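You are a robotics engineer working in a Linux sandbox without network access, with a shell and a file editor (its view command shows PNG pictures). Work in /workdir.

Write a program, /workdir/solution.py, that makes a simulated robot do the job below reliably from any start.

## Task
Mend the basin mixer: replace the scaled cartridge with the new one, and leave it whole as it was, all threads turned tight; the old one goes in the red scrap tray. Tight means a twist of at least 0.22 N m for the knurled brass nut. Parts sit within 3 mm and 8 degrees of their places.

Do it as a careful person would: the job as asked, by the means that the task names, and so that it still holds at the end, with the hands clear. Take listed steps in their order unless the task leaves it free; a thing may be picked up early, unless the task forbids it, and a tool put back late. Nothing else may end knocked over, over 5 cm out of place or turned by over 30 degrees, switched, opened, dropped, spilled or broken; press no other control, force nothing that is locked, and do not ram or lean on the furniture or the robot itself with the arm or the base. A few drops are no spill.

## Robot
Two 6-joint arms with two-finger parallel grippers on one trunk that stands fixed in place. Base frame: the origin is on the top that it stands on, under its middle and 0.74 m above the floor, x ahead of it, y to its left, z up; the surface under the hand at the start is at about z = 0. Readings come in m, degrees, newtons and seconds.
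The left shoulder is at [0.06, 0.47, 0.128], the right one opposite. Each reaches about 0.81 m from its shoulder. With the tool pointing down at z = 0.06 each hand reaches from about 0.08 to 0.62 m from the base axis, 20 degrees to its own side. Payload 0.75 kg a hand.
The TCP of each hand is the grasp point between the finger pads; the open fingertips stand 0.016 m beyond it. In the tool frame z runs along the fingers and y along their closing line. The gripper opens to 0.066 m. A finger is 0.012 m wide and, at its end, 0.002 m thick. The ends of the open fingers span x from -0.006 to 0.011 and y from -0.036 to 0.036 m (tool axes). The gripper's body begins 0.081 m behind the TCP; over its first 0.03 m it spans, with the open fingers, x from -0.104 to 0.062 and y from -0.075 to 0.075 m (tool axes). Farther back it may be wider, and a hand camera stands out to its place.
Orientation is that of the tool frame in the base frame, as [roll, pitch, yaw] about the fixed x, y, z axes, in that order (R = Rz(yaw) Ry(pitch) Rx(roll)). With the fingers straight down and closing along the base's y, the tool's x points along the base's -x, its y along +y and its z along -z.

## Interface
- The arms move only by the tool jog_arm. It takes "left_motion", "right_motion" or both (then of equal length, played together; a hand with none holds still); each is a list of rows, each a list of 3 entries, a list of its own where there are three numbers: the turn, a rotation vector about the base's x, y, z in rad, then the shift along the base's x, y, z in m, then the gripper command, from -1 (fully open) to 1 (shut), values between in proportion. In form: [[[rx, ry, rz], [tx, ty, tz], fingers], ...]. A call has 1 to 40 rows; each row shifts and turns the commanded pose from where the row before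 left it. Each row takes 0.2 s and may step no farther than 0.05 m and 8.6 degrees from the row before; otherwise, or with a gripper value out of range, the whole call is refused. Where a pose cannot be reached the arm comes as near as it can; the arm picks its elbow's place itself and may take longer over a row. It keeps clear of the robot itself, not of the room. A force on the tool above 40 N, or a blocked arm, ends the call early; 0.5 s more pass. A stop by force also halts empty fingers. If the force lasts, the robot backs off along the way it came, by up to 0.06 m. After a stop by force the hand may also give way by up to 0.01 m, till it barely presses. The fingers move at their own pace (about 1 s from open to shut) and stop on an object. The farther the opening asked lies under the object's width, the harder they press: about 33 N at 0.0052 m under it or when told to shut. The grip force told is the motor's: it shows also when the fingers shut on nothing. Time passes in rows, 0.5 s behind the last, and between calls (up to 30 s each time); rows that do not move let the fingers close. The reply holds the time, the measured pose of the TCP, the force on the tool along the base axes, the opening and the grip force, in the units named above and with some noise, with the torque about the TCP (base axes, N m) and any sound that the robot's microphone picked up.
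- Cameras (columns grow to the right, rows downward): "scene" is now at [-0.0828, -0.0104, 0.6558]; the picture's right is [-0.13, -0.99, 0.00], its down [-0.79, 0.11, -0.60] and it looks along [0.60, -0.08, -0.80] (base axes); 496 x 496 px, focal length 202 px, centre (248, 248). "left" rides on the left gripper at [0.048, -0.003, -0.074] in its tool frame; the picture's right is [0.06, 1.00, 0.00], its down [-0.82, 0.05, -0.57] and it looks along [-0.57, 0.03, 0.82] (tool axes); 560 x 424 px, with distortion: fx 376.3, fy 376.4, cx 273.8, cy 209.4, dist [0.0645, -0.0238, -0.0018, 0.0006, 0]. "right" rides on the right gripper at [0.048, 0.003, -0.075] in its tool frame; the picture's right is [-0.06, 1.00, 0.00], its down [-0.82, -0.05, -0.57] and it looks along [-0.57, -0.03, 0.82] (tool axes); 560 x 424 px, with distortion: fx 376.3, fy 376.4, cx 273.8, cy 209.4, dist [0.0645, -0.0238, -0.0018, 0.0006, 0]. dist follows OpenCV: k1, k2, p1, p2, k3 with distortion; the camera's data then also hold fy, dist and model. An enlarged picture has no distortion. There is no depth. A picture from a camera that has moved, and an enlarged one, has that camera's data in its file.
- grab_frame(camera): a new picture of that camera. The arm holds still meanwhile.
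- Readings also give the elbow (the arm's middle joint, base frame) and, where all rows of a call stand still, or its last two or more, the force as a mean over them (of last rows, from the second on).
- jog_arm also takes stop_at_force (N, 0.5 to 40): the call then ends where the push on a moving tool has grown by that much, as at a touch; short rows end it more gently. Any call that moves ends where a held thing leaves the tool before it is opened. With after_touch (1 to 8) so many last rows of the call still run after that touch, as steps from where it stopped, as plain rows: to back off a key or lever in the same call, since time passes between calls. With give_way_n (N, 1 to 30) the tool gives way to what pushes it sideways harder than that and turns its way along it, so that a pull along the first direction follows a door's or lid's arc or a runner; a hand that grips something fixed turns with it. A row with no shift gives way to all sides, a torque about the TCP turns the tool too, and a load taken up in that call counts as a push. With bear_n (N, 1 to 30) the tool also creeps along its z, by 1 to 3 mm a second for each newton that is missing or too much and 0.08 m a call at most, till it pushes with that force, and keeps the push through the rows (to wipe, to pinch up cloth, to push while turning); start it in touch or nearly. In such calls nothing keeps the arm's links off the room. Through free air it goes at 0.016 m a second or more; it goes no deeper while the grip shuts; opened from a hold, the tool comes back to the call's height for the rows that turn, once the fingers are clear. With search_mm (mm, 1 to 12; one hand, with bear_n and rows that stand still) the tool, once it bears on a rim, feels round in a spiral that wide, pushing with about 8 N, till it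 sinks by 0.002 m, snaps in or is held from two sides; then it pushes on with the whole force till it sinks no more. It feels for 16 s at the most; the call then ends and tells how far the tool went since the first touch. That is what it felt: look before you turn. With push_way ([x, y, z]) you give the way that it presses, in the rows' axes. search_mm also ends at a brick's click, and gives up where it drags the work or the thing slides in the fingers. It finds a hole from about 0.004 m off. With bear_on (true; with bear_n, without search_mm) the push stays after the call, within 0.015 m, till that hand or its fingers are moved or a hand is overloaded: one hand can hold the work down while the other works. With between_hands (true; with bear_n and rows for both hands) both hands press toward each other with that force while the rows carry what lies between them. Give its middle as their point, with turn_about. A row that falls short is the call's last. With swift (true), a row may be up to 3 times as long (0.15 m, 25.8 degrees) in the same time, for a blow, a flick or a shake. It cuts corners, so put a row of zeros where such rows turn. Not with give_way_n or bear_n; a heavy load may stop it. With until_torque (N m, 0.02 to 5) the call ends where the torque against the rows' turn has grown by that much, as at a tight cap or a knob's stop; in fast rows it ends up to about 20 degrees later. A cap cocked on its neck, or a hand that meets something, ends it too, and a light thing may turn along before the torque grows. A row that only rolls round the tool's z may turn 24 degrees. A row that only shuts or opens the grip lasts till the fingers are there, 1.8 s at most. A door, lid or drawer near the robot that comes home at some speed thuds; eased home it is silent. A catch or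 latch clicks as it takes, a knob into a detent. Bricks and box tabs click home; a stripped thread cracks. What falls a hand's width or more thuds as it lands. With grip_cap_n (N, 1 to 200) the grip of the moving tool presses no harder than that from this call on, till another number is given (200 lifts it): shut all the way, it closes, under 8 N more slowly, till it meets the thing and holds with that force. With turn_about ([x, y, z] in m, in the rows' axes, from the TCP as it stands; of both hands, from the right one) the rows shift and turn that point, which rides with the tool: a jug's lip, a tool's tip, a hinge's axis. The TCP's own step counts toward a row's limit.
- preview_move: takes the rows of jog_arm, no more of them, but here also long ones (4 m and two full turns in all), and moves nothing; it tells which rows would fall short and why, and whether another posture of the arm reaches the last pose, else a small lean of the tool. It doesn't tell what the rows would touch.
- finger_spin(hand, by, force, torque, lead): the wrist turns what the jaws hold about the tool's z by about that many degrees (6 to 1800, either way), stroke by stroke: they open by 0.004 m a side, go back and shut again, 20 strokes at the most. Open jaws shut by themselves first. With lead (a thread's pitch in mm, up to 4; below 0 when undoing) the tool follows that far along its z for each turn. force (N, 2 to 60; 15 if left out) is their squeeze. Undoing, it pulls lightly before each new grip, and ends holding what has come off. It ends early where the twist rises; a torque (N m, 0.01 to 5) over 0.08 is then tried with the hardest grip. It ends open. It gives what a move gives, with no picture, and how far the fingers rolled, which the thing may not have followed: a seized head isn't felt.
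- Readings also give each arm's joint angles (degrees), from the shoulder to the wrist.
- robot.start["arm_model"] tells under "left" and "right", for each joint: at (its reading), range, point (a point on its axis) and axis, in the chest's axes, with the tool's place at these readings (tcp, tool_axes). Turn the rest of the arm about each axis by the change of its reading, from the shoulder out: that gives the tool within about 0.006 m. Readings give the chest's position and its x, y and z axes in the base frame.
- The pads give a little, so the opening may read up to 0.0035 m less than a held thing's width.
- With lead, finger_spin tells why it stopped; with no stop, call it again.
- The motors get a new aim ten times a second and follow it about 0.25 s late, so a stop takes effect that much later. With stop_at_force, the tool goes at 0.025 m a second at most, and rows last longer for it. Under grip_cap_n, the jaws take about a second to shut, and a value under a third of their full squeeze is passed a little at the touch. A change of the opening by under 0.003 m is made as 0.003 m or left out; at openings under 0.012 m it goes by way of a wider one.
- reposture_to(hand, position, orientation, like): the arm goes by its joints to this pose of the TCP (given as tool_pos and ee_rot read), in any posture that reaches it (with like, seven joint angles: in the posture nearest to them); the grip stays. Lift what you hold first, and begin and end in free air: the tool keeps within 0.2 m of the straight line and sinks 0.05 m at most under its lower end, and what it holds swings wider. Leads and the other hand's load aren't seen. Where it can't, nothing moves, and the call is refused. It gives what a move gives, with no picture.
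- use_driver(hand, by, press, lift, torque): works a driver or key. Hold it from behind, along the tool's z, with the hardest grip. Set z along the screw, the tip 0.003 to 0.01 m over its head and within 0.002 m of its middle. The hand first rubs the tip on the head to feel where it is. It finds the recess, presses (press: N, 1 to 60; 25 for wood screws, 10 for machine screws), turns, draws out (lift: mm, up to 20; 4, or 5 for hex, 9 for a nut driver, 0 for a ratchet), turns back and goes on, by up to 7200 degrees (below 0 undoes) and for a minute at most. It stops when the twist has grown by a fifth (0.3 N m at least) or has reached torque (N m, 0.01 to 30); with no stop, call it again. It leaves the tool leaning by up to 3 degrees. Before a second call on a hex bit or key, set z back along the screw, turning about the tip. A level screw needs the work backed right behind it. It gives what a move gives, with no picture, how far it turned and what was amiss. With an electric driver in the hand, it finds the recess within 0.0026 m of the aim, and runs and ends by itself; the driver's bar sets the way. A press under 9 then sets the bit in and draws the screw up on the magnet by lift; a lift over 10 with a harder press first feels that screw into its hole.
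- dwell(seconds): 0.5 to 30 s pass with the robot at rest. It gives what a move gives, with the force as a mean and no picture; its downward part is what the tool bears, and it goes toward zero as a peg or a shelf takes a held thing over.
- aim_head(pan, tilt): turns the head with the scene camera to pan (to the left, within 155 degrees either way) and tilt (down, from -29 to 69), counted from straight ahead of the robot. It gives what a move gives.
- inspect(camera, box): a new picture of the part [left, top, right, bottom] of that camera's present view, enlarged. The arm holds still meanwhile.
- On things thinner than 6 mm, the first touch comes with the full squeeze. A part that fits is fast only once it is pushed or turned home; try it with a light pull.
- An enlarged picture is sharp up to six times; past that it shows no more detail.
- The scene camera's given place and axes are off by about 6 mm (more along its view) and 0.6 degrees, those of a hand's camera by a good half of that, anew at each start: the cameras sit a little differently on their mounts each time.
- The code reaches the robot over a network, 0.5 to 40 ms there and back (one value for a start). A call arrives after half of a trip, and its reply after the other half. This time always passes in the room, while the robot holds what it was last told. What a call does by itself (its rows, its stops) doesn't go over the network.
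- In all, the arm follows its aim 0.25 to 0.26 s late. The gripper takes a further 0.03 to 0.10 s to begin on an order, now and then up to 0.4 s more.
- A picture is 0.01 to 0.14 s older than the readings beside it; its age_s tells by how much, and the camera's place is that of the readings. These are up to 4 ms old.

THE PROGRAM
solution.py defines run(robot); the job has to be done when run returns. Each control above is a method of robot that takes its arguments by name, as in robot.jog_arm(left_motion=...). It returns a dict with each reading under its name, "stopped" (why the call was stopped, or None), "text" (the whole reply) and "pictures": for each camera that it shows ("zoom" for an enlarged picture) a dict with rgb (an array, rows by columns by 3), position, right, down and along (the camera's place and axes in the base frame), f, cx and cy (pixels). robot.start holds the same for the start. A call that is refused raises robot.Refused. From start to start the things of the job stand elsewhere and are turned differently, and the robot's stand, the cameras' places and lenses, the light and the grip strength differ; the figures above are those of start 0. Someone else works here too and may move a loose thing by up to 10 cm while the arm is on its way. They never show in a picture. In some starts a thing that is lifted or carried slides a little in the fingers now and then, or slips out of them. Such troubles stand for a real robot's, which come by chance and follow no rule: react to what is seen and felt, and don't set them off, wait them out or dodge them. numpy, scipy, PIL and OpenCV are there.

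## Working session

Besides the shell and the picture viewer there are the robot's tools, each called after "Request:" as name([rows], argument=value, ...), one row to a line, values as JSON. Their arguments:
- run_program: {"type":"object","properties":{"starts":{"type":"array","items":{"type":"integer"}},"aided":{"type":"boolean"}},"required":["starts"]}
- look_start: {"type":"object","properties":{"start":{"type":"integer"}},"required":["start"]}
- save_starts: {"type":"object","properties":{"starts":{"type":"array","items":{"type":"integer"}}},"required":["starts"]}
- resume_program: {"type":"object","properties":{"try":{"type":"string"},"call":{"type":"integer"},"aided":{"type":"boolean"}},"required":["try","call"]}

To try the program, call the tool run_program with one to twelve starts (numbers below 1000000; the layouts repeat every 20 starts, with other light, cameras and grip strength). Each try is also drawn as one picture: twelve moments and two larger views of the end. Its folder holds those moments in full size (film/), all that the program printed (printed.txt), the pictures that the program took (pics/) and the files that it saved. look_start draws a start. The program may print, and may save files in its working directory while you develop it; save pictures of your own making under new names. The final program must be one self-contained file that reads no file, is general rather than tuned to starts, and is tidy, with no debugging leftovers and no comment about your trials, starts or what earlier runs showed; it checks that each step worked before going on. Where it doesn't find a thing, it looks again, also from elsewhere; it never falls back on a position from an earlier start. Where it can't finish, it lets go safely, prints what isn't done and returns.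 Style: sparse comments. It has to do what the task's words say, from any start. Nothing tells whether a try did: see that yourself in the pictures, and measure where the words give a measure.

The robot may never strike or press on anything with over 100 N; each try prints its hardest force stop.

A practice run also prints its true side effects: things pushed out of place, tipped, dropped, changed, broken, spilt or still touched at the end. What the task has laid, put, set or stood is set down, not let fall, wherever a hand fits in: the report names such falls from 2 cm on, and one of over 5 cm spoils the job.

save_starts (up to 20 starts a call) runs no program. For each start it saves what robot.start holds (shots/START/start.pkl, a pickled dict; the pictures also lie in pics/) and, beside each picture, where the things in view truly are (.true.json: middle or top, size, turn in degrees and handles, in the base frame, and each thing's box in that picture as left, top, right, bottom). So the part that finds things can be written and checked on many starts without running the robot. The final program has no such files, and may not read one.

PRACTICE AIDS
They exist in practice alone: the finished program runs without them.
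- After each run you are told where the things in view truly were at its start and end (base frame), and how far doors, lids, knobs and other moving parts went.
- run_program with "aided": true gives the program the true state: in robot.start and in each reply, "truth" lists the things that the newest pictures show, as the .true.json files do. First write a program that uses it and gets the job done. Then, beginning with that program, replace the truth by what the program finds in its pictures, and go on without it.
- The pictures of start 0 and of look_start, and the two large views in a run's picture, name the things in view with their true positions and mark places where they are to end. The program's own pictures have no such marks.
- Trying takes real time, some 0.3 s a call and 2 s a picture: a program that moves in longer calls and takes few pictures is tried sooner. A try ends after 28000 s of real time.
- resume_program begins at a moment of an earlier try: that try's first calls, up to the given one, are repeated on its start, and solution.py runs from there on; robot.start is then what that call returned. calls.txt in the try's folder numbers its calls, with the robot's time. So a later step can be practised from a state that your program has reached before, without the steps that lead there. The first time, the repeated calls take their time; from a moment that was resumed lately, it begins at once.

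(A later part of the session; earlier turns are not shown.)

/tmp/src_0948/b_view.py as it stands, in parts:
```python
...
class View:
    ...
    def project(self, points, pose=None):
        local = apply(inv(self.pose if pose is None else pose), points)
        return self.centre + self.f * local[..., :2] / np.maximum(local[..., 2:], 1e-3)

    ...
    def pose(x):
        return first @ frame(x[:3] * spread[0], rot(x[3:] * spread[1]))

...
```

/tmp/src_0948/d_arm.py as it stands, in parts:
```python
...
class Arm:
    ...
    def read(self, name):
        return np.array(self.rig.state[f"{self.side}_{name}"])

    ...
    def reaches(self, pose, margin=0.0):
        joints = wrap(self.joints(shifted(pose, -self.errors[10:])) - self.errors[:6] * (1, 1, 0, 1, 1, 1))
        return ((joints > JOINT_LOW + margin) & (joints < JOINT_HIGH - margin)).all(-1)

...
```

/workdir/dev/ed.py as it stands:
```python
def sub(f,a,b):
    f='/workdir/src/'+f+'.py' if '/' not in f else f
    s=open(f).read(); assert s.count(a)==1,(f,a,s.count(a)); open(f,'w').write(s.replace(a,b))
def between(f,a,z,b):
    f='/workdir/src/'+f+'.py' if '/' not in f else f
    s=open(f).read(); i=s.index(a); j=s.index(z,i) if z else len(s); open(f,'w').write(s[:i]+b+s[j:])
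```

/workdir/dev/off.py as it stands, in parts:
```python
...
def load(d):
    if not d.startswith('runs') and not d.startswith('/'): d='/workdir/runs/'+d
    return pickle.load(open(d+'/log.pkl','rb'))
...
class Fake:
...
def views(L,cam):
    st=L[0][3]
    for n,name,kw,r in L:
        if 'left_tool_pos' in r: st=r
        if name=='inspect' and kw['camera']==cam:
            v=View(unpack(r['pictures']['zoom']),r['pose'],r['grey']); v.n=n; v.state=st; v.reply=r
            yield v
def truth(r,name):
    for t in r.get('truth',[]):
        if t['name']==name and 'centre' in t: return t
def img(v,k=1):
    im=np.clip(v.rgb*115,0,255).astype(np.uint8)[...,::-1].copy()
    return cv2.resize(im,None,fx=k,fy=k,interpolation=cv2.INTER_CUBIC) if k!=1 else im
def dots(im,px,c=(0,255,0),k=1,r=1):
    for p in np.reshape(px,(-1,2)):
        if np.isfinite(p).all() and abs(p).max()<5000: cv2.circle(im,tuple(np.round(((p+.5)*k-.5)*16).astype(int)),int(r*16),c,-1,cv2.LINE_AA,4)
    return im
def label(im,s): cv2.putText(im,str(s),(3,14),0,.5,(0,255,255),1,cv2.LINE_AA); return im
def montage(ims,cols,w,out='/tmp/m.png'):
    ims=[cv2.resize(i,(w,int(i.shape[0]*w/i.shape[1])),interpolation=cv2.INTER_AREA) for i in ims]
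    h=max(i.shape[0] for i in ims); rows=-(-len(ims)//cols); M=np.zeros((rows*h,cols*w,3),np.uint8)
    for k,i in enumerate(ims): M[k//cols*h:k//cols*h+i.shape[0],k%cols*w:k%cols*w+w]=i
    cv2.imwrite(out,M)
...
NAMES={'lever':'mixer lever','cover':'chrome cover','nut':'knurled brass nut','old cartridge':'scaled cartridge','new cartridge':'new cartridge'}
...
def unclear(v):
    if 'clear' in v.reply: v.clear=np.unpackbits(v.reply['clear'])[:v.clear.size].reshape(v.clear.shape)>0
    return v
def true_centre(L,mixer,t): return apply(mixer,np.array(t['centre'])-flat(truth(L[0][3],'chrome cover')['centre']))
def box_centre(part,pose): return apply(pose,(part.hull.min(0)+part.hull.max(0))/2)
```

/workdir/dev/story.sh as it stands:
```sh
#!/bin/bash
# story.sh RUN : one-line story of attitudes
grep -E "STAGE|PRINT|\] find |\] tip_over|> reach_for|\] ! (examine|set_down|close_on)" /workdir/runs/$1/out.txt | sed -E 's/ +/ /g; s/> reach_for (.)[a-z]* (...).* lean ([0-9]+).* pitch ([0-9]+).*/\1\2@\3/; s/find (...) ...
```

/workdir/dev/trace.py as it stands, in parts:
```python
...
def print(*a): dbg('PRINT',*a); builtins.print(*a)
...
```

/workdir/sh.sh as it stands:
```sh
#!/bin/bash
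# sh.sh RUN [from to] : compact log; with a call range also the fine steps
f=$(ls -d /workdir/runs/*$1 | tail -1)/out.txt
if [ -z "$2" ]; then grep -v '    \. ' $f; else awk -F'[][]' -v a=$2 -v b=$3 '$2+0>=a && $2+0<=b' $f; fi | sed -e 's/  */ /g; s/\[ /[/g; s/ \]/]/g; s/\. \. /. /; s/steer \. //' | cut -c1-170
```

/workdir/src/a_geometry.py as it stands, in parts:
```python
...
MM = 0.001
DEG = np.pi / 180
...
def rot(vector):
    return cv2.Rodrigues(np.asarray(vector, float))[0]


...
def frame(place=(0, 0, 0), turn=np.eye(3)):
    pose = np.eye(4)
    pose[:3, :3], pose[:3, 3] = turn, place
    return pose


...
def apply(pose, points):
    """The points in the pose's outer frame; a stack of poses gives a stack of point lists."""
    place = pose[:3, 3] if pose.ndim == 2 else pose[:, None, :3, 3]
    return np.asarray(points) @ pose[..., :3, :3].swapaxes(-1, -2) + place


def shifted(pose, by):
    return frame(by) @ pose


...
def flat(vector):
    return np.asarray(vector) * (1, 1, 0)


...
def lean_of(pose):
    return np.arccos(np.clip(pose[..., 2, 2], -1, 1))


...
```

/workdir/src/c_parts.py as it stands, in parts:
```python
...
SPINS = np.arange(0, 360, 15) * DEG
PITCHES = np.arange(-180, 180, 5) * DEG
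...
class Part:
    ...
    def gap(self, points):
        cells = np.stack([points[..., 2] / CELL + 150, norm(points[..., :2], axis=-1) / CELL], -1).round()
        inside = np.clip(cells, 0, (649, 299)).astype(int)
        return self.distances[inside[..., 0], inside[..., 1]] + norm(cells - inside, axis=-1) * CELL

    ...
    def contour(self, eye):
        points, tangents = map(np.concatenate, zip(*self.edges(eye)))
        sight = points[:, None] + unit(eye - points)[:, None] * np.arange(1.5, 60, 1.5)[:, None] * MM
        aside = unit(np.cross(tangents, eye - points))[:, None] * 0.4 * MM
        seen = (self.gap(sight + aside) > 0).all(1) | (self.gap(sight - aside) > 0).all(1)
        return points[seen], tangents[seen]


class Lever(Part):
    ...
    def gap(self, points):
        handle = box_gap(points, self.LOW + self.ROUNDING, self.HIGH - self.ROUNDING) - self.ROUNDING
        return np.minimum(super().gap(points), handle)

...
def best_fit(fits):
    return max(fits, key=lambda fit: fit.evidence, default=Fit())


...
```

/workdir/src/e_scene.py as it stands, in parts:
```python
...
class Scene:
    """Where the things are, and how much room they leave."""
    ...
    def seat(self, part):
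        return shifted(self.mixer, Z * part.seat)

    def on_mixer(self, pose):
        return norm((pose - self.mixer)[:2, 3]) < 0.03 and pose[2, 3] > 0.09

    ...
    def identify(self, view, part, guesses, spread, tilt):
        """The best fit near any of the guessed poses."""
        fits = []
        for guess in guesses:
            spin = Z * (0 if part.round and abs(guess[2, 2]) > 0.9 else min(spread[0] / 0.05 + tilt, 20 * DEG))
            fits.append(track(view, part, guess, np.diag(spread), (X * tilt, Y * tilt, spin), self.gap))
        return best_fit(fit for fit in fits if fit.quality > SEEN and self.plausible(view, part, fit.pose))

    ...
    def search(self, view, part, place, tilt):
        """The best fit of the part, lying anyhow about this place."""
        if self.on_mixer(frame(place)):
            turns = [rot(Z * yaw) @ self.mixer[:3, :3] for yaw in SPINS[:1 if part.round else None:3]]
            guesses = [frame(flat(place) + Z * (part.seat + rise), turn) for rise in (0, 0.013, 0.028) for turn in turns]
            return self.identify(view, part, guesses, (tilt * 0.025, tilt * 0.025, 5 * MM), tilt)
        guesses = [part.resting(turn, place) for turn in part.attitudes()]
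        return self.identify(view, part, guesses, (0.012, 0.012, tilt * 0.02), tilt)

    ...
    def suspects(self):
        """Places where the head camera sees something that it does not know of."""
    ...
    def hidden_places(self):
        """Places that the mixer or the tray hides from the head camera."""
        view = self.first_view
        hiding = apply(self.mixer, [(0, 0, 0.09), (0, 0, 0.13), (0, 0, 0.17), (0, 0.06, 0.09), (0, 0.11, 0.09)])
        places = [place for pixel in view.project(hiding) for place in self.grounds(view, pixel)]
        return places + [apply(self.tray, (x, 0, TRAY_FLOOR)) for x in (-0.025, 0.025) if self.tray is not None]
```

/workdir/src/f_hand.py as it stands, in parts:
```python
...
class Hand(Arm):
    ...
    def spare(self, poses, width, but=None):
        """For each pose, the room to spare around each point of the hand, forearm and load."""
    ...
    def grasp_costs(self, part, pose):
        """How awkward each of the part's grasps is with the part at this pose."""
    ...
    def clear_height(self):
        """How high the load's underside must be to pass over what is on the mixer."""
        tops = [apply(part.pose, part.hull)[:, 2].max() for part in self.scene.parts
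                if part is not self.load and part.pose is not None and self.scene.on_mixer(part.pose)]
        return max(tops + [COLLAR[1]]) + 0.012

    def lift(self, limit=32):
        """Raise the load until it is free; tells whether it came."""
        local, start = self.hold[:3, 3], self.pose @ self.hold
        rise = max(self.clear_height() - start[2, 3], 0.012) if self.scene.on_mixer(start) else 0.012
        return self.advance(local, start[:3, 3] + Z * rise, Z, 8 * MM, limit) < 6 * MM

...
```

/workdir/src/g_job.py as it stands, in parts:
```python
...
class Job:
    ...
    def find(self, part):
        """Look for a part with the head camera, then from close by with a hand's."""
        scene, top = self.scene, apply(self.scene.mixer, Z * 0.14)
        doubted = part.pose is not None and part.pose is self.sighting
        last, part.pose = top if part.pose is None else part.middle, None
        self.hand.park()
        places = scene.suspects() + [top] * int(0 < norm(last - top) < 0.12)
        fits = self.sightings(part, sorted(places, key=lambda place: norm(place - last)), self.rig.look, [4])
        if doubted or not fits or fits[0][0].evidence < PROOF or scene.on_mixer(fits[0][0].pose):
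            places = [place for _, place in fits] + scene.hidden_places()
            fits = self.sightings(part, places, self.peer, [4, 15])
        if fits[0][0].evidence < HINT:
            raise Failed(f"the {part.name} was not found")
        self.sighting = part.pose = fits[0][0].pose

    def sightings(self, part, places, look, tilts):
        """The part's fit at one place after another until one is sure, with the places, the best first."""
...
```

View /tmp/m.png

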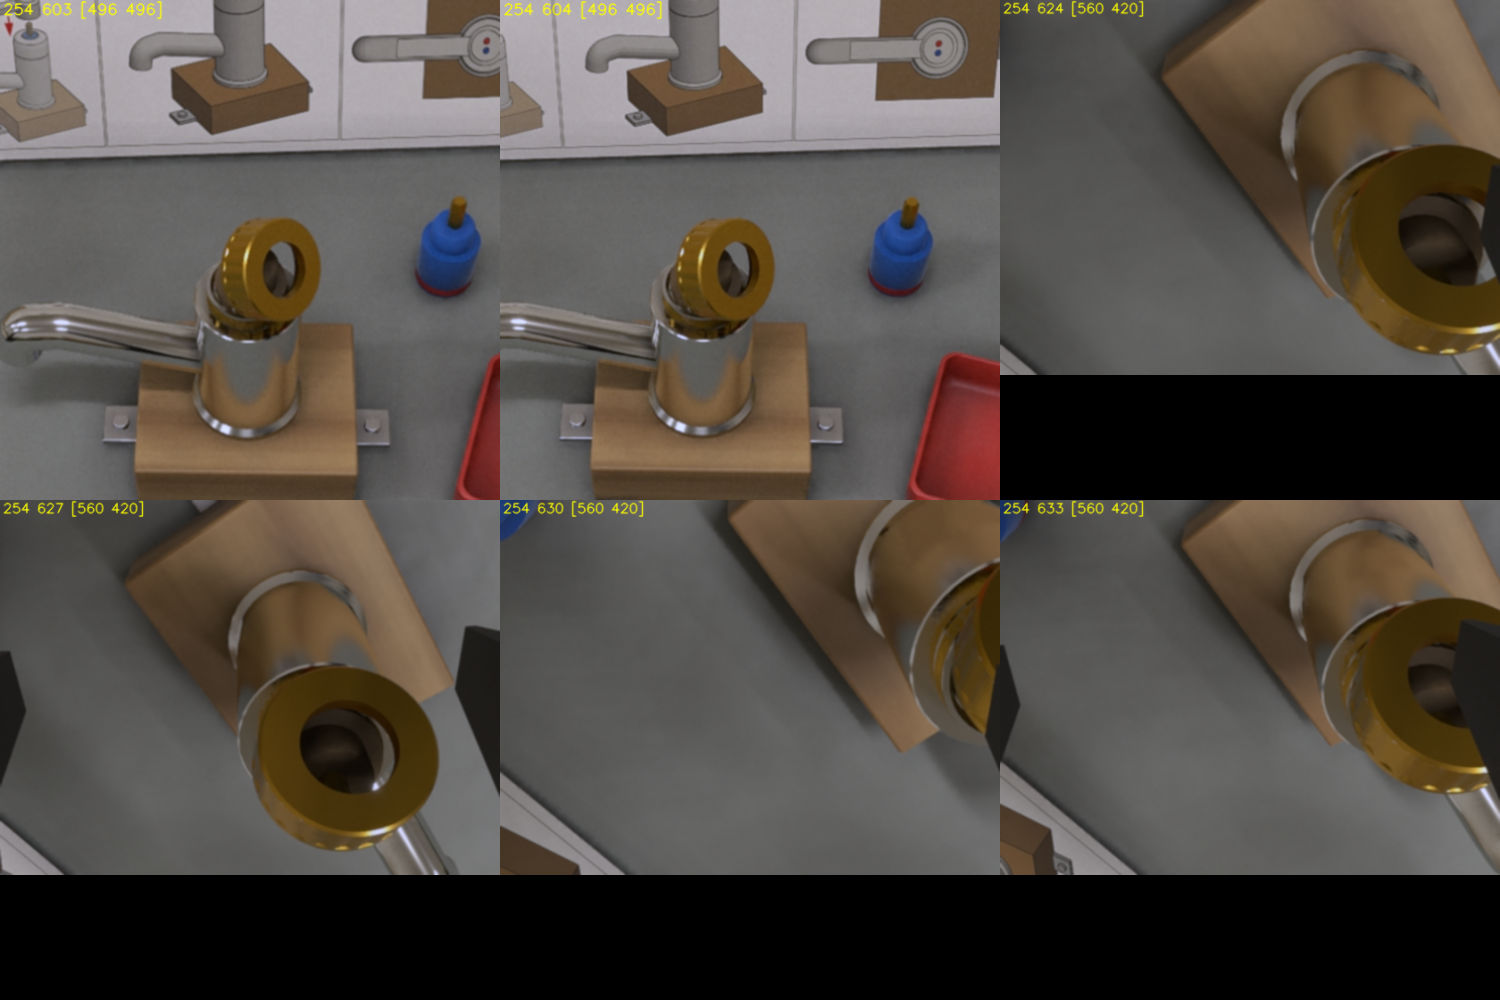

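```bash
cd /workdir && cat > /tmp/e.py <<'EOF'
exec(open('/workdir/dev/ed.py').read())
sub('e_scene','''            turns = [rot(Z * yaw) @ self.mixer[:3, :3] for yaw in SPINS[:1 if part.round else None:3]]
            guesses = [frame(flat(place) + Z * (part.seat + rise), turn) for rise in (0, 0.013, 0.028) for turn in turns]
            return self.identify(view, part, guesses, (tilt * 0.025, tilt * 0.025, 5 * MM), tilt)
''','''            seats = [self.seat(part) @ frame(turn=rot(Z * yaw)) for yaw in SPINS[::3]]
            level = [shifted(seat, Z * rise) for seat in seats[:1 if part.round else None] for rise in (0, 0.013, 0.028)]
            hooked = [seat @ frame(Z * 0.024, rot(Y * 40 * DEG)) for seat in seats if part.round]
            return best_fit([self.identify(view, part, level, (tilt * 0.025, tilt * 0.025, 5 * MM), tilt),
                             self.identify(view, part, hooked, (5 * MM, 5 * MM, 5 * MM), 12 * DEG)])
''')
sub('g_job','''        places = scene.suspects() + [top] * int(0 < norm(last - top) < 0.12)
        fits = self.sightings(part, sorted(places, key=lambda place: norm(place - last)), self.rig.look, [4])
''','''        places = sorted(scene.suspects() + [top], key=lambda place: norm(place - last))
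        fits = self.sightings(part, places, self.rig.look, [4])
''')
sub('g_job','''            places = [place for _, place in fits] + scene.hidden_places()
''','''            places = [place for _, place in fits] + places[len(fits):] + scene.hidden_places()
''')
sub('f_hand','''        rise = max(self.clear_height() - start[2, 3], 0.012) if self.scene.on_mixer(start) else 0.012
''','''        lowest = apply(start, self.load.hull)[:, 2].min()
        rise = max(self.clear_height() - lowest, 0.012) if self.scene.on_mixer(start) else 0.012
''')
EOF
python3 /tmp/e.py && cat > dev/a32.py <<'EOF'
# on-mixer search on given views, with the logged world: a32.py run:n:part ...
exec(open('/workdir/dev/off.py').read())
ims=[]
for arg in sys.argv[1:]:
    d,n,name=arg.split(':'); d='/workdir/runs/'+d; n=int(n)
    L=load(d); sc=Scene(None); P={p.name:p for p in sc.parts}
    v=unclear([v for c in('left','right','scene') for v in views(L[:1]+L[n:n+1],c)][0]); part=P[name]
    poses,sc.mixer,sc.tray,sc.shoulders=v.reply['world']
    for k,p in poses.items(): P[k].pose=p
    part.pose=None
    t0=time.time(); f=sc.search(v,part,apply(sc.mixer,Z*.14),4*DEG); t=truth(v.reply,NAMES[part.name])
    print(arg,t and (true_centre(L,sc.mixer,t),t['tilt']),f[1:],f.pose is not None and (box_centre(part,f.pose),lean_of(f.pose)/DEG),round(time.time()-t0,1))
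    im=img(v)
    if f.pose is not None: dots(im,v.project(apply(f.pose,part.contour(apply(inv(f.pose),v.pose[:3,3]))[0])))
    ims.append(label(im,arg))
montage(ims,min(len(ims),4),400)
EOF
OMP_NUM_THREADS=1 python3 dev/a32.py 027_start254:603:nut 027_start254:627:nut 027_start254:624:nut; dev/story.sh 027_start243 | cut -c1-1500; ./sh.sh 027_start243 520 700 | grep -v "miss=" | head -90
```

```text
027_start254:603:nut (array([ 0.2924, -0.016 ,  0.157 ]), 54) (np.float64(0.9974586671047021), np.float64(0.41980099394084425)) (array([ 0.2942, -0.0161,  0.1552]), np.float64(53.4115466648152)) 6.2
027_start254:627:nut (array([ 0.2924, -0.016 ,  0.157 ]), 54) (np.float64(0.9801258021806213), np.float64(0.415123373932317)) (array([ 0.2926, -0.0158,  0.1566]), np.float64(53.364161178704414)) 6.4
027_start254:624:nut (array([ 0.2924, -0.016 ,  0.157 ]), 54) (np.float64(0.9911564164034987), np.float64(0.23641611350062447)) (array([ 0.2928, -0.0156,  0.1561]), np.float64(53.124954153488545)) 6.1
49:F0/0 49:llev@0 85:#flip lever 85:llev@179 130:tip(0.4 3.7 2.5) 137:F177/178 137:#done 137:llev@177 141:! examine  141:it is not where it was 149:F176/178 149:llev@176 189:tip( 0.7 5.6 10.1) 196:F12/12 196:#side lever 196:llev@12 244:! examine  244:#failed it is not where it was 249:F90/90 249:#done 249:llev@90 293:llev@88 333:! examine  333:it is not where it was 339:F1/0 339:lcov@0 387:#flip cover 387:lcov@179 425:tip(-6.4 2.2 14.8) 432:F84/90 432:#done 432:lcov@84 478:#side cover 478:lcov@0 525:! examine  525:#failed it is not where it was 530:F178/180 530:#done 530:lcov@178 563:tip( 5.5 1.1 24.4) 571:F177 571:lcov@177 620:tip(-7.5 -0.1 19.4) 632:F178/180 632:lcov@178 673:tip( 1.5 -5.3 15.2) 686:F178/180 686:lcov@178 732:tip( 4.1 -7. 17.2) 744:F178/180 744:lcov@178 788:tip( 1.8 -5.5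 16.4) 799:F178/180 799:lcov@178 841:tip( 3.1 -7. 20.3) 853:F178/180 853:lcov@178 898:tip( 0.4 -6.5 16.4) 909:F178/180 909:lcov@178 960:tip( 2.5 -5.2 16.9) 972:F178/180 972:lcov@178 1016:tip( 3.3 -6.4 16.8) 1028:F178/180 1028:lcov@178 1072:tip( 2.7 -8.2 13.3) 1088:F90/90 1088:lcov@90 1140:lcov@88 1182:lnut@0 1273:#flip nut 1273:lnut@179 1314:tip(-3.9 5.1 19.2) 1321:F179 1321:#done 1321:lnut@179 1353:tip(-3.4 3.1 15.5) 1360:F0/0 1360:PRINT The mixer is mended. 
[520] advance left=10.3 limit=4.5 F=[-2.6 0.1 9.] Tz=0.03 w=52.4 pad=[189.1 269.6 28.9] tilt=58.9 load=[181.6 264.9 28.7] lean 88.7 yaw 121.3 
[521] relax F=[-1.1 -0.1 -3.] Tz=0.07 w=52.4 pad=[188. 270.2 29.8] tilt=59.2 
[523] back_off F=[-0.8 -0.6 -2.4] Tz=0.06 w=65.9 pad=[219.8 288.8 52.] tilt=59.7 
[525] ! examine Retry it is not where it was
[525] STAGE failed it is not where it was
[525] relax F=[-0.7 -0.4 -2.9] Tz=0.08 w=65.9 pad=[219.9 288.8 52.2] tilt=59.7 
[526] let_go F=[-0.5 -0.1 -2.6] Tz=0.1 w=65.9 pad=[220.2 288.6 52.4] tilt=59.7 
[528] travel F=[-1.2 -0.5 -2.6] Tz=0.01 w=65.9 pad=[278.3 468.8 287.2] tilt=0.9 
[529] tray [352.2 -103.2 0.] lean 0.0 yaw 1.0
[530] search [141. 246. 0.] q=0.92 E=0.41 [141.5 248.9 28.9] lean 178.6 yaw 180.0 TRUE c=[142.1 249.2 14.] foot=0.0 tilt=180 yaw=-130.0 cpu 6.2
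[530] find cover [141.5 248.9 28.9] lean 178.6 yaw 180.0 TRUE c=[142.1 249.2 14.] foot=0.0 tilt=180 yaw=-130.0 cpu 6.5
[530] STAGE done
[530] > repeat =========== fit cover
[530] stopover 28.5 [182.7 83.9 25.6] lean 85.0 yaw 57.0 cpu 4.9
[530] > reach_for left cover at [141.5 248.9 28.9] lean 178.6 yaw 180.0 pitch 135 q=[-39. 22. 122. -36. 71. -32.]
[531] travel F=[-1.9 1.7 -0.1] Tz=0.0 w=65.9 pad=[174.9 257.5 55.1] tilt=43.8 
[533] examine q=0.84 [140.3 248.4 25.2] lean 180.0 yaw 180.0 TRUE c=[142.1 249.2 14.] foot=0.0 tilt=180 yaw=-130.0 
[536] settle F=[1.7 -0.3 1.] Tz=-0.01 w=65.9 pad=[165.3 255.6 42.] tilt=44.2 
[544] advance left=2.4 limit=9 F=[0.4 -0.3 1.8] Tz=-0.09 w=65.9 pad=[146.3 249.8 21.5] tilt=44.4 
[547] advance left=-1.2 limit=9 F=[1. 0.2 2.] Tz=-0.1 w=60.0 pad=[139.2 247.9 15.] tilt=44.5 
[548] close_on F=[1.1 -0.7 3.7] Tz=-0.03 w=51.9 pad=[138.8 247.9 15.] tilt=44.5 load=[140.3 248.3 25.2] lean 180.0 yaw 180.0 
[552] advance left=0.6 limit=32 F=[0.7 0.3 -2.8] Tz=-0.07 w=51.9 pad=[137.8 248.1 26.4] tilt=44.6 load=[139.2 248.4 36.6] lean 179.8 yaw -179.5 
[552] lift F=[0.7 0.3 -2.8] Tz=-0.07 w=51.9 pad=[137.8 248.1 26.4] tilt=44.6 load=[139.2 248.4 36.6] lean 179.8 yaw -179.5 
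[554] travel F=[-0.1 -1. 1.] Tz=0.11 w=51.9 pad=[193.5 80.2 53.4] tilt=50.3 load=[183.6 82.8 54.1] lean 85.2 yaw 56.9 cpu 1.8
[554] > set_down [182.7 83.9 25.6] lean 85.0 yaw 56.9
[556] feel q=0.75 hold=[8.6 0.3 3.2] [183.2 83.2 54.1] lean 86.3 yaw 60.3 TRUE c=[195.4 83.3 53.] foot=0.015 tilt=86 yaw=-98.0 cpu 1.4
[558] settle F=[0.8 0.2 0.9] Tz=-0.07 w=51.9 pad=[193.4 81.4 31.8] tilt=51.2 load=[183.1 84.3 32.6] lean 85.4 yaw 58.4 
[559] advance left=0.5 limit=10 F=[0.5 0.4 1.4] Tz=-0.04 w=51.9 pad=[193.5 81.8 29.4] tilt=51.2 load=[183.2 84.7 30.2] lean 85.4 yaw 58.8 
[562] advance left=10.9 limit=4.5 F=[-0.1 1.3 7.3] Tz=0.0 w=51.9 pad=[193.2 80.3 27.8] tilt=51.3 load=[183. 83.3 28.5] lean 85.3 yaw 57.5 
[563] tip_over F=[5.5 1.1 24.4] Tz=-0.02 w=51.7 pad=[175.6 82.8 27.4] tilt=53.2 load=[174. 83.4 2.9] lean 0.0 yaw -0.5 
[565] relax F=[2. -4.5 2.4] Tz=-0.12 w=51.7 pad=[165.1 86.5 26.9] tilt=51.5 
[567] back_off F=[0.4 -0.7 -3.2] Tz=-0.09 w=65.5 pad=[131.8 99. 46.] tilt=51.3 
[569] travel F=[-3.5 0.3 -2.5] Tz=0.01 w=65.5 pad=[277. 468. 289.9] tilt=0.3 
[570] tray [352.8 -103.1 0.] lean 0.0 yaw 0.9
[571] search [212. 65. 0.] q=0.96 E=0.48 [212.9 69.4 29.8] lean 177.8 yaw -180.0 cpu 5.7
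[571] find cover [212.9 69.4 29.8] lean 177.8 yaw -180.0 cpu 6.0
[571] stopover 31.9 [418.3 99.7 25.6] lean 85.0 yaw -12.0 cpu 7.7
[571] > reach_for left cover at [212.9 69.4 29.8] lean 177.8 yaw -180.0 pitch 140 q=[-88. 31. 105. 60. 48. 64.]
[573] travel F=[-0.5 3.1 0.8] Tz=0.01 w=65.5 pad=[185.7 79.3 56.9] tilt=41.7 
[575] examine q=0.88 [212.5 67.1 29.4] lean 179.1 yaw -180.0 
[582] settle F=[-0.1 1.8 2.] Tz=0.07 w=65.5 pad=[190.6 73.2 47.2] tilt=41.5 
[590] advance left=0.9 limit=9 F=[-0.6 3.6 1.3] Tz=0.1 w=65.5 pad=[208.4 69.2 25.] tilt=41.5 
[593] advance left=-1.0 limit=9 F=[0.3 1.5 1.] Tz=0.05 w=60.6 pad=[213.1 66.9 19.1] tilt=41.4 
[594] close_on F=[-1.6 0.6 2.8] Tz=0.15 w=52.1 pad=[213.2 66.6 18.8] tilt=41.4 load=[212.4 66.7 29.4] lean 179.1 yaw -180.0 
[600] advance left=0.5 limit=32 F=[0.4 1. -3.7] Tz=-0.1 w=52.1 pad=[212.9 66.5 30.3] tilt=41.0 load=[212.1 66.5 40.9] lean 178.8 yaw 179.5 
[600] lift F=[0.4 1. -3.7] Tz=-0.1 w=52.1 pad=[212.9 66.5 30.3] tilt=41.0 load=[212.1 66.5 40.9] lean 178.8 yaw 179.5 
[603] travel F=[-5.3 3.3 0.5] Tz=0.06 w=51.9 pad=[414.1 93.5 48.7] tilt=54.0 load=[419.5 102.7 48.6] lean 85.6 yaw -14.8 cpu 4.7
[603] > set_down [418.3 99.7 25.6] lean 85.0 yaw -12.3
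[605] feel q=0.81 hold=[8.6 -0.2 3.9] [419.2 102.2 48.6] lean 84.3 yaw -8.5 TRUE c=[413.4 90.6 50.] foot=0.012 tilt=85 yaw=-22.0 cpu 1.4
[612] settle F=[-4.4 3. 0.8] Tz=-0.06 w=51.9 pad=[411.8 91.4 34.2] tilt=53.1 load=[417.1 100. 34.1] lean 85.2 yaw -13.4 
[615] advance left=-1.4 limit=10 F=[-4.5 3.4 0.5] Tz=0.11 w=51.9 pad=[412.7 90.9 28.3] tilt=52.9 load=[417.9 99.5 28.3] lean 85.4 yaw -13.8 
[619] advance left=8.6 limit=4.5 F=[-3.4 3. 6.] Tz=-0.07 w=51.9 pad=[412.9 90.4 26.3] tilt=52.9 load=[418.1 99. 26.3] lean 85.4 yaw -13.9 
[620] tip_over F=[-7.5 -0.1 19.4] Tz=0.08 w=51.9 pad=[417.6 96.1 25.9] tilt=54.5 load=[418.1 96.8 0.7] lean 0.0 yaw 44.4 
[625] relax F=[0.9 -1.5 0.9] Tz=0.06 w=51.9 pad=[424.7 112.1 25.3] tilt=53.4 
[627] back_off F=[0.4 -0.5 -3.3] Tz=0.1 w=65.7 pad=[443.4 144.5 40.4] tilt=53.1 
[629] travel F=[0. 0. -3.4] Tz=-0.05 w=65.7 pad=[277.9 468.6 286.8] tilt=0.7 
[630] tray [352.4 -103.5 0.] lean 0.0 yaw 0.4
[631] search [451. 131. 0.] q=0.62 E=0.01 [413.1 110.9 25.7] lean 103.1 yaw -43.4 TRUE c=[397.4 74.6 14.] foot=0.0 tilt=180 yaw=-96.0 cpu 5.6
[632] search [392. 70. 0.] q=0.87 E=0.36 [396.8 74.6 28.8] lean 178.7 yaw 180.0 TRUE c=[397.4 74.6 14.] foot=0.0 tilt=180 yaw=-96.0 cpu 5.1
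[632] find cover [396.8 74.6 28.8] lean 178.7 yaw 180.0 TRUE c=[397.4 74.6 14.] foot=0.0 tilt=180 yaw=-96.0 cpu 11.0
[632] stopover 28.9 [460. 65.7 26.5] lean 85.0 yaw -2.9 cpu 4.1
[632] > reach_for left cover at [396.8 74.6 28.8] lean 178.7 yaw 180.0 pitch 135 q=[-33. 49. 72. -50. 65. -67.]
[634] travel F=[-4.6 2.9 0.7] Tz=-0.05 w=65.7 pad=[411.7 105.6 54.7] tilt=43.8 
[636] examine q=0.87 [396. 74.6 27.7] lean 179.4 yaw -180.0 TRUE c=[397.4 74.6 14.] foot=0.0 tilt=180 yaw=-96.0 
[638] settle F=[-3.3 3.1 0.7] Tz=-0.13 w=65.7 pad=[408.6 96.1 43.2] tilt=45.7 
[646] advance left=2.5 limit=9 F=[0.2 0.2 2.8] Tz=-0.11 w=65.7 pad=[398.8 80. 24.1] tilt=45.4 
[648] advance left=-0.1 limit=9 F=[0.1 1.5 2.] Tz=-0.12 w=59.9 pad=[394.8 75.9 17.4] tilt=45.2 
[649] close_on F=[-1. 1.7 3.7] Tz=-0.04 w=52.2 pad=[394.7 75.1 17.2] tilt=45.5 load=[394.8 75.3 27.7] lean 179.4 yaw -180.0 
[655] advance left=-0.9 limit=32 F=[3.5 -2. -2.] Tz=-0.1 w=52.2 pad=[394.8 75.1 30.2] tilt=44.9 load=[395. 75.2 40.7] lean 179.0 yaw -179.7 
[655] lift F=[3.5 -2. -2.] Tz=-0.1 w=52.2 pad=[394.8 75.1 30.2] tilt=44.9 load=[395. 75.2 40.7] lean 179.0 yaw -179.7 
[657] travel F=[4.2 -2. -1.9] Tz=-0.16 w=52.2 pad=[458.9 55.9 40.7] tilt=49.5 load=[458.9 66.4 40.] lean 85.7 yaw -2.9 
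[657] > set_down [460. 65.7 26.5] lean 85.0 yaw -2.9
[659] feel q=0.80 hold=[10.1 0.2 5.2] [459.2 65.9 39.5] lean 85.7 yaw -3.1 TRUE c=[460.5 52.7 41.] foot=0.004 tilt=86 yaw=-172.0 cpu 1.4
[662] settle F=[4.2 -2.5 -1.7] Tz=0.07 w=52.2 pad=[459.8 55.3 36.9] tilt=50.1 load=[460. 65.4 35.5] lean 85.1 yaw -2.9 
[669] advance left=0.5 limit=10 F=[0.8 -0.2 1.] Tz=-0.07 w=52.2 pad=[460.2 55.8 32.4] tilt=50.2 load=[460.4 65.9 31.] lean 85.0 yaw -3.0 
[672] advance left=8.0 limit=4.5 F=[-1.7 2.7 3.7] Tz=-0.06 w=52.2 pad=[459.7 55.4 27.9] tilt=50.3 load=[459.9 65.5 26.5] lean 84.9 yaw -3.1 
[673] tip_over F=[1.5 -5.3 15.2] Tz=0.03 w=52.2 pad=[455.3 71.6 28.] tilt=52.4 load=[455.4 71.1 -0.] lean 0.0 yaw -30.0 
[679] relax F=[2.8 -1.7 0.2] Tz=0.17 w=52.2 pad=[454.1 87.9 27.7] tilt=49.8 
[681] back_off F=[5. -3.1 -1.2] Tz=0.15 w=65.9 pad=[458.8 117.4 52.] tilt=49.9 
[683] travel F=[0.4 0.9 -2.4] Tz=-0.05 w=65.9 pad=[277.8 467.7 287.1] tilt=0.6 
[684] tray [352.6 -103.3 0.] lean 0.0 yaw 179.4
[685] search [450. 130. 0.] q=0.00 E=-1.00 None TRUE c=[456.5 33.7 14.] foot=0.0 tilt=180 yaw=117.0 cpu 5.7
[686] search [449. 30. 0.] q=0.91 E=0.39 [455. 33.5 30.] lean 178.5 yaw -180.0 TRUE c=[456.5 33.7 14.] foot=0.0 tilt=180 yaw=117.0 cpu 5.9
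[686] find cover [455. 33.5 30.] lean 178.5 yaw -180.0 TRUE c=[456.5 33.7 14.] foot=0.0 tilt=180 yaw=117.0 cpu 12.0
[686] stopover 28.6 [460. 35.7 26.5] lean 85.0 yaw -0.0 cpu 3.0
[686] > reach_for left cover at [455. 33.5 30.] lean 178.5 yaw -180.0 pitch 135 q=[-36. 49. 73. -57. 42. -86.]
[688] travel F=[-3.1 4.8 0.4] Tz=-0.05 w=65.9 pad=[453.1 69.2 53.7] tilt=44.4 
[690] examine q=0.84 [455. 33.9 27.3] lean 179.5 yaw -180.0 TRUE c=[456.5 33.7 14.] foot=0.0 tilt=180 yaw=117.0 
[697] settle F=[-1.3 2. 0.1] Tz=-0.04 w=65.9 pad=[454.5 58.1 41.6] tilt=45.7 
```

```bash
cd /workdir && dev/story.sh 027_start248 | cut -c1-600; ./sh.sh 027_start248 | grep -v "miss=" | grep -n "survey\|STAGE\|find\|stopover\|reach_for\|!" | head -30; cat dev/fake2.py
```

```text
49:F0/0 49:llev@0 98:#flip lever 98:llev@179 135:tip(-7.7 -3.3 13.9) 142:F89/90 142:#done 142:llev@89 188:llev@88 191:! examine  191:it is not where it was 195:F89/90 195:llev@89 232:#side lever 232:llev@1 274:! examine  274:#failed it is not where it was 279:F90/90 279:#done 279:it is out of reach 285:F89/90 285:it is out of reach 292:F89/90 292:it is out of reach 299:F89/90 299:it is out of reach 306:F89/90 306:it is out of reach 313:F89/90 313:it is out of reach 320:F89/90 320:it is out of reach 327:F89/90 327:it is out of reach 334:F89/90 334:it is out of reach 341:F89/90 341:it is out of 
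2:[6] survey mixer [163.1 147.7 0.] lean 0.0 yaw 0.5 tray [209. -119.5 0.] lean 0.0 yaw 100.4 leaflet [390. 62. 0.] lean 0.0 yaw 6.0 
22:[49] find new cartridge [141.8 13. -0.3] lean 0.1 yaw -0.0 TRUE c=[142.4 12.5 35.] foot=0.0 tilt=0 yaw=-48.0 cpu 5.0
24:[49] > reach_for left lever at [163.1 147.7 153.] lean 0.0 yaw 0.5 pitch 10 q=[-70. 2. 100. -4. 68. 20.]
43:[98] STAGE flip lever
44:[98] stopover 33.6 [253.7 281. 17.8] lean 85.0 yaw -46.3 cpu 4.6
45:[98] > reach_for left lever at [247.1 312. 27.5] lean 179.8 yaw -179.7 pitch 140 q=[-6. 12. 136. -52. 53. -41.]
66:[142] find lever [276.2 249.4 20.6] lean 89.6 yaw -33.3 TRUE c=[313.2 245.1 15.] foot=-0.01 tilt=90 yaw=149.0 cpu 31.9
67:[142] STAGE done
69:[142] stopover 17.4 [345.3 446.7 18.9] lean 89.6 yaw -33.3 cpu 46.5
70:[142] > reach_for left lever at [276.2 249.4 20.6] lean 89.6 yaw -33.3 pitch 90 q=[-43. 13. 119. 6. 35. -18.]
88:[188] stopover 17.7 [348.6 400. 10.8] lean 35.0 yaw 0.0 cpu 3.8
89:[188] > reach_for left lever at [343.3 447.4 19.9] lean 88.8 yaw -37.0 pitch 90 q=[-7. 21. 108. 4. 56. 21.]
91:[191] ! examine Retry it is not where it was
92:[191] ! reach_for Retry it is not where it was
99:[195] find lever [341.8 443.6 20.9] lean 89.7 yaw -35.5 TRUE c=[379.5 438.7 15.] foot=-0.01 tilt=90 yaw=148.0 cpu 22.7
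100:[195] stopover 17.2 [318.6 340. 10.8] lean 35.0 yaw 0.0 cpu 2.7
101:[195] > reach_for left lever at [341.8 443.6 20.9] lean 89.7 yaw -35.5 pitch 90 q=[-7. 20. 108. 3. 56. 24.]
120:[232] STAGE side lever
121:[232] > reach_for left lever at [339.2 344.8 0.] lean 1.1 yaw 11.3 pitch 40 q=[2. 16. 129. -60. 46. -52.]
138:[274] ! examine Retry it is not where it was
139:[274] STAGE failed it is not where it was
145:[279] find lever [369.2 324. 21.4] lean 90.2 yaw -22.7 TRUE c=[407.5 322. 15.] foot=-0.01 tilt=90 yaw=151.0 cpu 30.0
146:[279] STAGE done
148:[279] ! stopover Retry it is out of reach
156:[285] find lever [368.9 327.2 21.7] lean 89.7 yaw -28.8 TRUE c=[407.5 322. 15.] foot=-0.01 tilt=90 yaw=151.0 cpu 60.5
157:[285] ! stopover Retry it is out of reach
166:[292] find lever [369.1 327.2 21.2] lean 89.3 yaw -31.8 TRUE c=[407.5 322. 15.] foot=-0.01 tilt=90 yaw=151.0 cpu 58.5
167:[292] ! stopover Retry it is out of reach
176:[299] find lever [370.8 326.3 20.8] lean 89.2 yaw -32.0 TRUE c=[407.5 322. 15.] foot=-0.01 tilt=90 yaw=151.0 cpu 61.0
177:[299] ! stopover Retry it is out of reach
# planner test for awkward attitudes
import sys; sys.argv[0]='x'
exec(open('/workdir/dev/fake.py').read())
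D=sorted(glob.glob('runs/01[78]_*')); rng=np.random.default_rng(int(sys.argv[1]))
_to=Hand.tip_over
def to(s):
    a=lean_of(s.pose@s.hold)/DEG; z=apply(s.pose@s.hold,s.load.hull)[:,2].min(); s.nudge(-Z*z); _to(s); LOG.append(f'tip {a:.0f}->{lean_of(s.pose@s.hold)/DEG:.0f} t{180-lean_of(s.pose)/DEG:.0f} padz {apply(s.pose,PAD)[2]*1e3:.0f}')
Hand.tip_over=to
_re=Hand.release
def re_(s): LOG.append(f'rel{lean_of(s.pose@s.hold)/DEG:.0f}'); _re(s)
Hand.release=re_
for k in range(int(sys.argv[2])):
    i=rng.integers(20); r,job=setup(D[i]); S=list(job.steps())
    for n,st in S[:4]: st()
    for part,lean in ((job.lever,180),(job.lever,90),(job.lever,270),(job.cover,180),(job.nut,180),(job.cover,90)):
        old=part.pose; part.pose=None
        while 1:
            p=part.resting(rot(Z*rng.uniform(0,7))@rot(Y*lean*DEG)@rot(Z*rng.uniform(0,7)*part.round),flat(job.scene.mixer[:3,3]+old[:3,3])/2+flat(rng.normal(size=3))*.08)
            if job.scene.gap(apply(p,part.hull)+Z*.002).min()>0: break
        part.pose=p; LOG.clear(); t=time.time(); g=job.scene.gap(apply(p,part.hull)*(1,1,0)+Z*.035,part).min()
        try:
            for _ in range(4):
                if not job.scene.on_mixer(part.pose): job.move(part,[[job.scene.seat(part)]],[job.fitter])
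        except (Failed,Retry) as e: LOG.append(f'FAILED {e} at {part.middle-job.scene.mixer[:3,3]}'); job.hand.load=None
        print(i,part.name,lean,f'gap{g*1e3:.0f} {time.time()-t:.0f}s',' '.join(LOG)); part.pose=old; job.hand.park()
```

```bash
cd /workdir && cat dev/fake.py | head -60; cat > dev/a33.py <<'EOF'
exec(open('/workdir/dev/off.py').read())
L=load('027_start248'); r=Fake(L); job=Job(r); sc=job.scene; P={p.name:p for p in sc.parts}
poses,sc.mixer,sc.tray,_=[x[3]['world'] for x in L[279:280]][0]
for k,p in poses.items(): P[k].pose=p
sc.leaflet=frame((.39,.062,0),rot(Z*6*DEG))
lv=job.lever; lv.pose=max(L[279][3]['tracks'],key=lambda t:t[5])[2][0]; print(lv.pose)
h=job.hands[0]
hands=(lv.pose@lv.grasps); tilt=180-lean_of(hands)/DEG
for i in range(len(hands)):
    s=''
    for j in range(len(PITCHES)):
        if tilt[i,j]<58:
            H=hands[i,j][None]; ok=h.reaches(H,3*DEG)[0]; sp=h.spare(H,2*lv.radius+.011,lv)[0]; k=sp.argmin()
            s+=f' {tilt[i,j]:.0f}:{"R" if not ok else ""}{sp.min()*1e3:.0f}@{k}'
    print(i,s)
print(np.isfinite(h.grasp_costs(lv,lv.pose)).sum())
EOF
python3 dev/a33.py
```

```text
# kinematic stand-in for planner tests
exec(open('/workdir/dev/off.py').read())
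class KRobot:
    class Refused(Exception): pass
    def __init__(s,L):
        s.L=L; s.start=Fake(L).start; s.state=dict(s.start); s.calls=0; s.rows=0; s.job=None; s.worst=1; s.turn=0
    def jog_arm(s,**kw):
        s.calls+=1; st=dict(s.state,stopped=None)
        for h in s.job.hands:
            rows=kw.get(h.side+'_motion')
            if not rows: continue
            if not hasattr(h,'cmd'): h.cmd=h.order.copy()
            for t,d,g in rows:
                assert norm(d)<=.05 and norm(t)<=24*DEG,(t,d); s.rows+=1
                h.cmd=frame(h.cmd[:3,3]+d,rot(t)@h.cmd[:3,:3])
                if g==1 and s.part.name=='nut' and s.job.scene.on_mixer(s.job.new.pose): s.turn-=t[2]
            p=h.chain(h.joints(h.cmd)+DROOP)[0]
            st[h.side+'_tool_pos']=p[:3,3]; st[h.side+'_ee_rot']=Rotation.from_matrix(p[:3,:3]).as_euler('xyz')/DEG
            w=(1-g)/2*FULL_WIDTH
            if g==1: w=h.held_width if h.load else np.ptp(s.part.span(inv(s.part.pose)@p))
            st[h.side+'_gripper_width']=w; st[h.side+'_wrist_force']=[0,0,0]; st[h.side+'_wrist_torque']=[0,0,np.clip((s.turn/DEG-1090)*.03,0,.55)*(g==1)]
        s.state=st; return st
def setup(d):
    global JOB
    L=load(d); r=KRobot(L); JOB=job=r.job=Job(r); sc=job.scene; V=list(views(L,'scene')); T={}
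    for e in L:
        for t in e[3].get('truth',[]): T[t['name']]=np.r_[t.get('centre',t.get('top'))[:2],0]
    def survey():
        sc.mixer=find_mixer(V[1],T['chrome cover']); V[0].pose=job.rig.head=V[1].pose; sc.first_view=V[0]; sc.leaflet=find_leaflet(V[0]); sc.tray=find_tray(V[0])
    sc.survey=survey
    def find(part,*a):
        if part.pose is None: part.pose=frame(T['new cartridge'])
    job.find=find
    return r,job
def _ex(s,part):
    if s.scene.on_mixer(part.pose): part.pose=s.scene.seat(part)
    else: part.pose=part.resting(part.pose[:3,:3],flat(part.middle)+Z*TRAY_FLOOR*s.scene.in_tray(part.middle))
Hand.sees_tray=lambda *a:True; Hand.examine=_ex; Hand.feel=lambda s:None
class _V: pose=np.eye(4)
Hand.look=lambda s,*a:(setattr(s,'looks',getattr(s,'looks',0)+1),_V())[1]; Hand.fit_errors=lambda *a:0
_sm=sight_mixer; sight_mixer=lambda v:isinstance(v,_V) or _sm(v); sight_fingers=lambda *a:False
_ft=find_tray
find_tray=lambda v: JOB.scene.tray if isinstance(v,_V) else _ft(v)
LOG=[]
_rf=Hand.reach_for
def rf(s,part,g):
    s.rig.robot.part=part; LOG.append(f'{s.side[0].upper()}:{part.name[:3]}({part.middle[0]:.2f},{part.middle[1]:.2f})t{180-lean_of(part.pose@g)/DEG:.0f}r{s.joints(part.pose@g)[5]/DEG:.0f}'); _rf(s,part,g)
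Hand.reach_for=rf
_ro=Hand.follow
def ro(s,P):
    if s.scene.mixer is None: return _ro(s,P)
    t=time.time(); M=s.spare(np.array(P),s.width); m=M.min(); k,j=np.unravel_index(M.argmin(),M.shape)
    if m<.003 or time.time()-t>2: LOG.append(f'[room {m*1e3:.0f} {k}/{len(P)} pt{j}/{M.shape[1]} load={bool(s.load)} {P[k][:3,3].round(3)} {time.time()-t:.1f}s]')
    return _ro(s,P)
Hand.follow=ro
if __name__=='__main__' and sys.argv[0].endswith('fake.py'):
    D=sorted(glob.glob('runs/01[78]_*'))
    for i in map(int,sys.argv[1:]):
        r,job=setup(D[i]); LOG.clear(); t=time.time()
        try:
[[ 0.1575  0.9003  0.4057  0.3692]
 [-0.0658 -0.4004  0.914   0.324 ]
 [ 0.9853 -0.1707 -0.0038  0.0214]
 [ 0.      0.      0.      1.    ]]
0 
1 
2 
3 
4  56:-24@60 55:-17@60 53:R-9@60 52:R-3@3 51:R-3@3 50:R-3@3 50:R-3@3 50:R-3@7 51:R-3@7 52:R-3@7 53:R-4@7 54:R-4@7 56:-8@85
5 
6 
7 
8 
9  56:-23@56 54:-16@56 53:R-8@56 52:R-3@1 51:R-3@1 50:R-3@1 50:R-3@5 50:R-3@5 51:R-3@5 52:R-3@5 53:R-4@5 55:-4@5 56:-9@81
10  55:R-73@95 50:R-73@85 45:R-74@94 40:R-78@94 35:R-82@94 30:R-74@94 25:R-64@94 20:R-53@94 15:R-42@94 10:R-31@94 5:R-20@85 0:R-15@84 5:R-11@84 10:R-6@84 15:R-2@84 20:R6@47 25:R9@1 30:R9@1 35:R9@1 40:R8@1 45:R0@56 50:R-12@56 55:R-24@56
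11  55:R8@7 50:R8@7 45:R8@7 40:R8@7 35:R8@7 30:R2@57 25:-9@57 20:-19@57 15:-24@57 10:-29@57 5:-37@56 0:-47@56 5:-58@56 10:-68@56 15:-77@56 20:-79@56 25:-76@56 30:-73@56 35:-74@61 40:-76@61 45:-77@61 50:-77@61 55:-77@61
0
```

```bash
cd /workdir && cat > dev/a34.py <<'EOF'
# examine failures: what the tracker gave
exec(open('/workdir/dev/off.py').read())
for d in sorted(sum((glob.glob(f'/workdir/runs/{a}*') for a in sys.argv[1:]),[])):
    txt=open(d+'/out.txt').read(); ns=[int(n) for n in re.findall(r'\[(\d+)\] ! examine',txt)]
    if not ns: continue
    L=load(d); sc=Scene(None); P={p.name:p for p in sc.parts}
    for n in ns:
        r=L[n][3]; poses,sc.mixer,sc.tray,sc.shoulders=r['world']
        for k,p in poses.items(): P[k].pose=p
        for name,p0,(pose,q),_,_,E in r['tracks']:
            part=P[name]; t=truth(r,NAMES[name])
            print(d[-12:],n,name,f'q{q:.2f} E{E:.2f} rest {sc.gap(apply(pose,part.hull),part).min()*1e3:.1f} lean {lean_of(pose)/DEG:.0f}','prior',(box_centre(part,p0)*1e3).round(),'fit',(box_centre(part,pose)*1e3).round(),t and ((true_centre(L,sc.mixer,t)*1e3).round(),t['tilt']))
EOF
python3 dev/a34.py 026 027
```

```text
027_start241 240 lever q0.21 E-0.26 rest 4.4 lean 92 prior [101. 211.  54.] fit [109. 214.  58.] (array([ 54., 272.,  15.]), 90)
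027_start241 240 lever q0.27 E-0.21 rest 15.9 lean 76 prior [101. 211.  54.] fit [100. 208.  71.] (array([ 54., 272.,  15.]), 90)
027_start243 141 lever q0.02 E-0.19 rest -1.7 lean 178 prior [202. 253.  12.] fit [201. 253.  11.] (array([263., 216.,  13.]), 178)
027_start243 141 lever q0.12 E-0.12 rest -0.5 lean 160 prior [202. 253.  12.] fit [207. 263.  16.] (array([263., 216.,  13.]), 178)
027_start243 244 lever q0.21 E-0.18 rest -2.7 lean 92 prior [160. 211.  53.] fit [172. 199.  51.] (array([238., 207.,  15.]), 90)
027_start243 244 lever q0.44 E-0.01 rest -12.5 lean 103 prior [160. 211.  53.] fit [183. 209.  40.] (array([238., 207.,  15.]), 90)
027_start243 333 lever q0.25 E-0.06 rest -6.5 lean 0 prior [141. 237.  12.] fit [138. 227.   7.] (array([125., 214.,  14.]), 0)
027_start243 333 lever q0.40 E-0.02 rest -11.3 lean 14 prior [141. 237.  12.] fit [137. 221.   0.] (array([125., 214.,  14.]), 0)
027_start243 525 cover q0.46 E-0.08 rest 0.2 lean 89 prior [192. 273.  30.] fit [186. 265.  27.] (array([142., 249.,  14.]), 180)
027_start243 525 cover q0.51 E-0.02 rest 2.0 lean 126 prior [192. 273.  30.] fit [180. 264.  29.] (array([142., 249.,  14.]), 180)
027_start248 191 lever q0.93 E0.13 rest -7.1 lean 88 prior [379. 442.  14.] fit [380. 441.  13.] (array([379., 439.,  15.]), 90)
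027_start248 191 lever q0.80 E0.07 rest -30.1 lean 87 prior [379. 442.  14.] fit [406. 416.   2.] (array([379., 439.,  15.]), 90)
027_start248 274 lever q0.27 E-0.18 rest 7.5 lean 89 prior [340. 360.  54.] fit [340. 358.  61.] (array([408., 322.,  15.]), 90)
027_start248 274 lever q0.31 E-0.15 rest 1.0 lean 71 prior [340. 360.  54.] fit [312. 349.  56.] (array([408., 322.,  15.]), 90)
027_start254 138 lever q0.90 E0.11 rest -8.6 lean 93 prior [110. -23.  15.] fit [112. -23.  11.] (array([110., -23.,  15.]), 90)
027_start254 138 lever q0.86 E0.08 rest -42.0 lean 89 prior [110. -23.  15.] fit [115. -29.  -3.] (array([110., -23.,  15.]), 90)
027_start254 151 lever q0.95 E0.12 rest -8.2 lean 90 prior [110. -24.  14.] fit [111. -24.  11.] (array([110., -23.,  15.]), 90)
027_start254 151 lever q0.93 E0.13 rest -29.7 lean 90 prior [110. -24.  14.] fit [113. -26.   2.] (array([110., -23.,  15.]), 90)
027_start254 215 lever q0.88 E0.09 rest -13.7 lean 87 prior [ 93. 162.  11.] fit [ 93. 159.   4.] (array([ 92., 162.,  15.]), 90)
027_start254 215 lever q0.59 E0.10 rest -10.4 lean 89 prior [ 93. 162.  11.] fit [ 71. 191.  16.] (array([ 92., 162.,  15.]), 90)
027_start254 608 nut q0.06 E-0.19 rest 0.9 lean 72 prior [403. -28.  24.] fit [392. -30.  26.] None
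027_start254 608 nut q0.33 E-0.01 rest -5.2 lean 76 prior [403. -28.  24.] fit [376. -33.  19.] None
027_start257 146 lever q0.02 E-0.20 rest -0.5 lean 177 prior [203. 246.  12.] fit [203. 245.  12.] (array([222., 326.,  13.]), 178)
027_start257 146 lever q0.16 E-0.15 rest -20.3 lean 159 prior [203. 246.  12.] fit [194. 270.   5.] (array([222., 326.,  13.]), 178)
```

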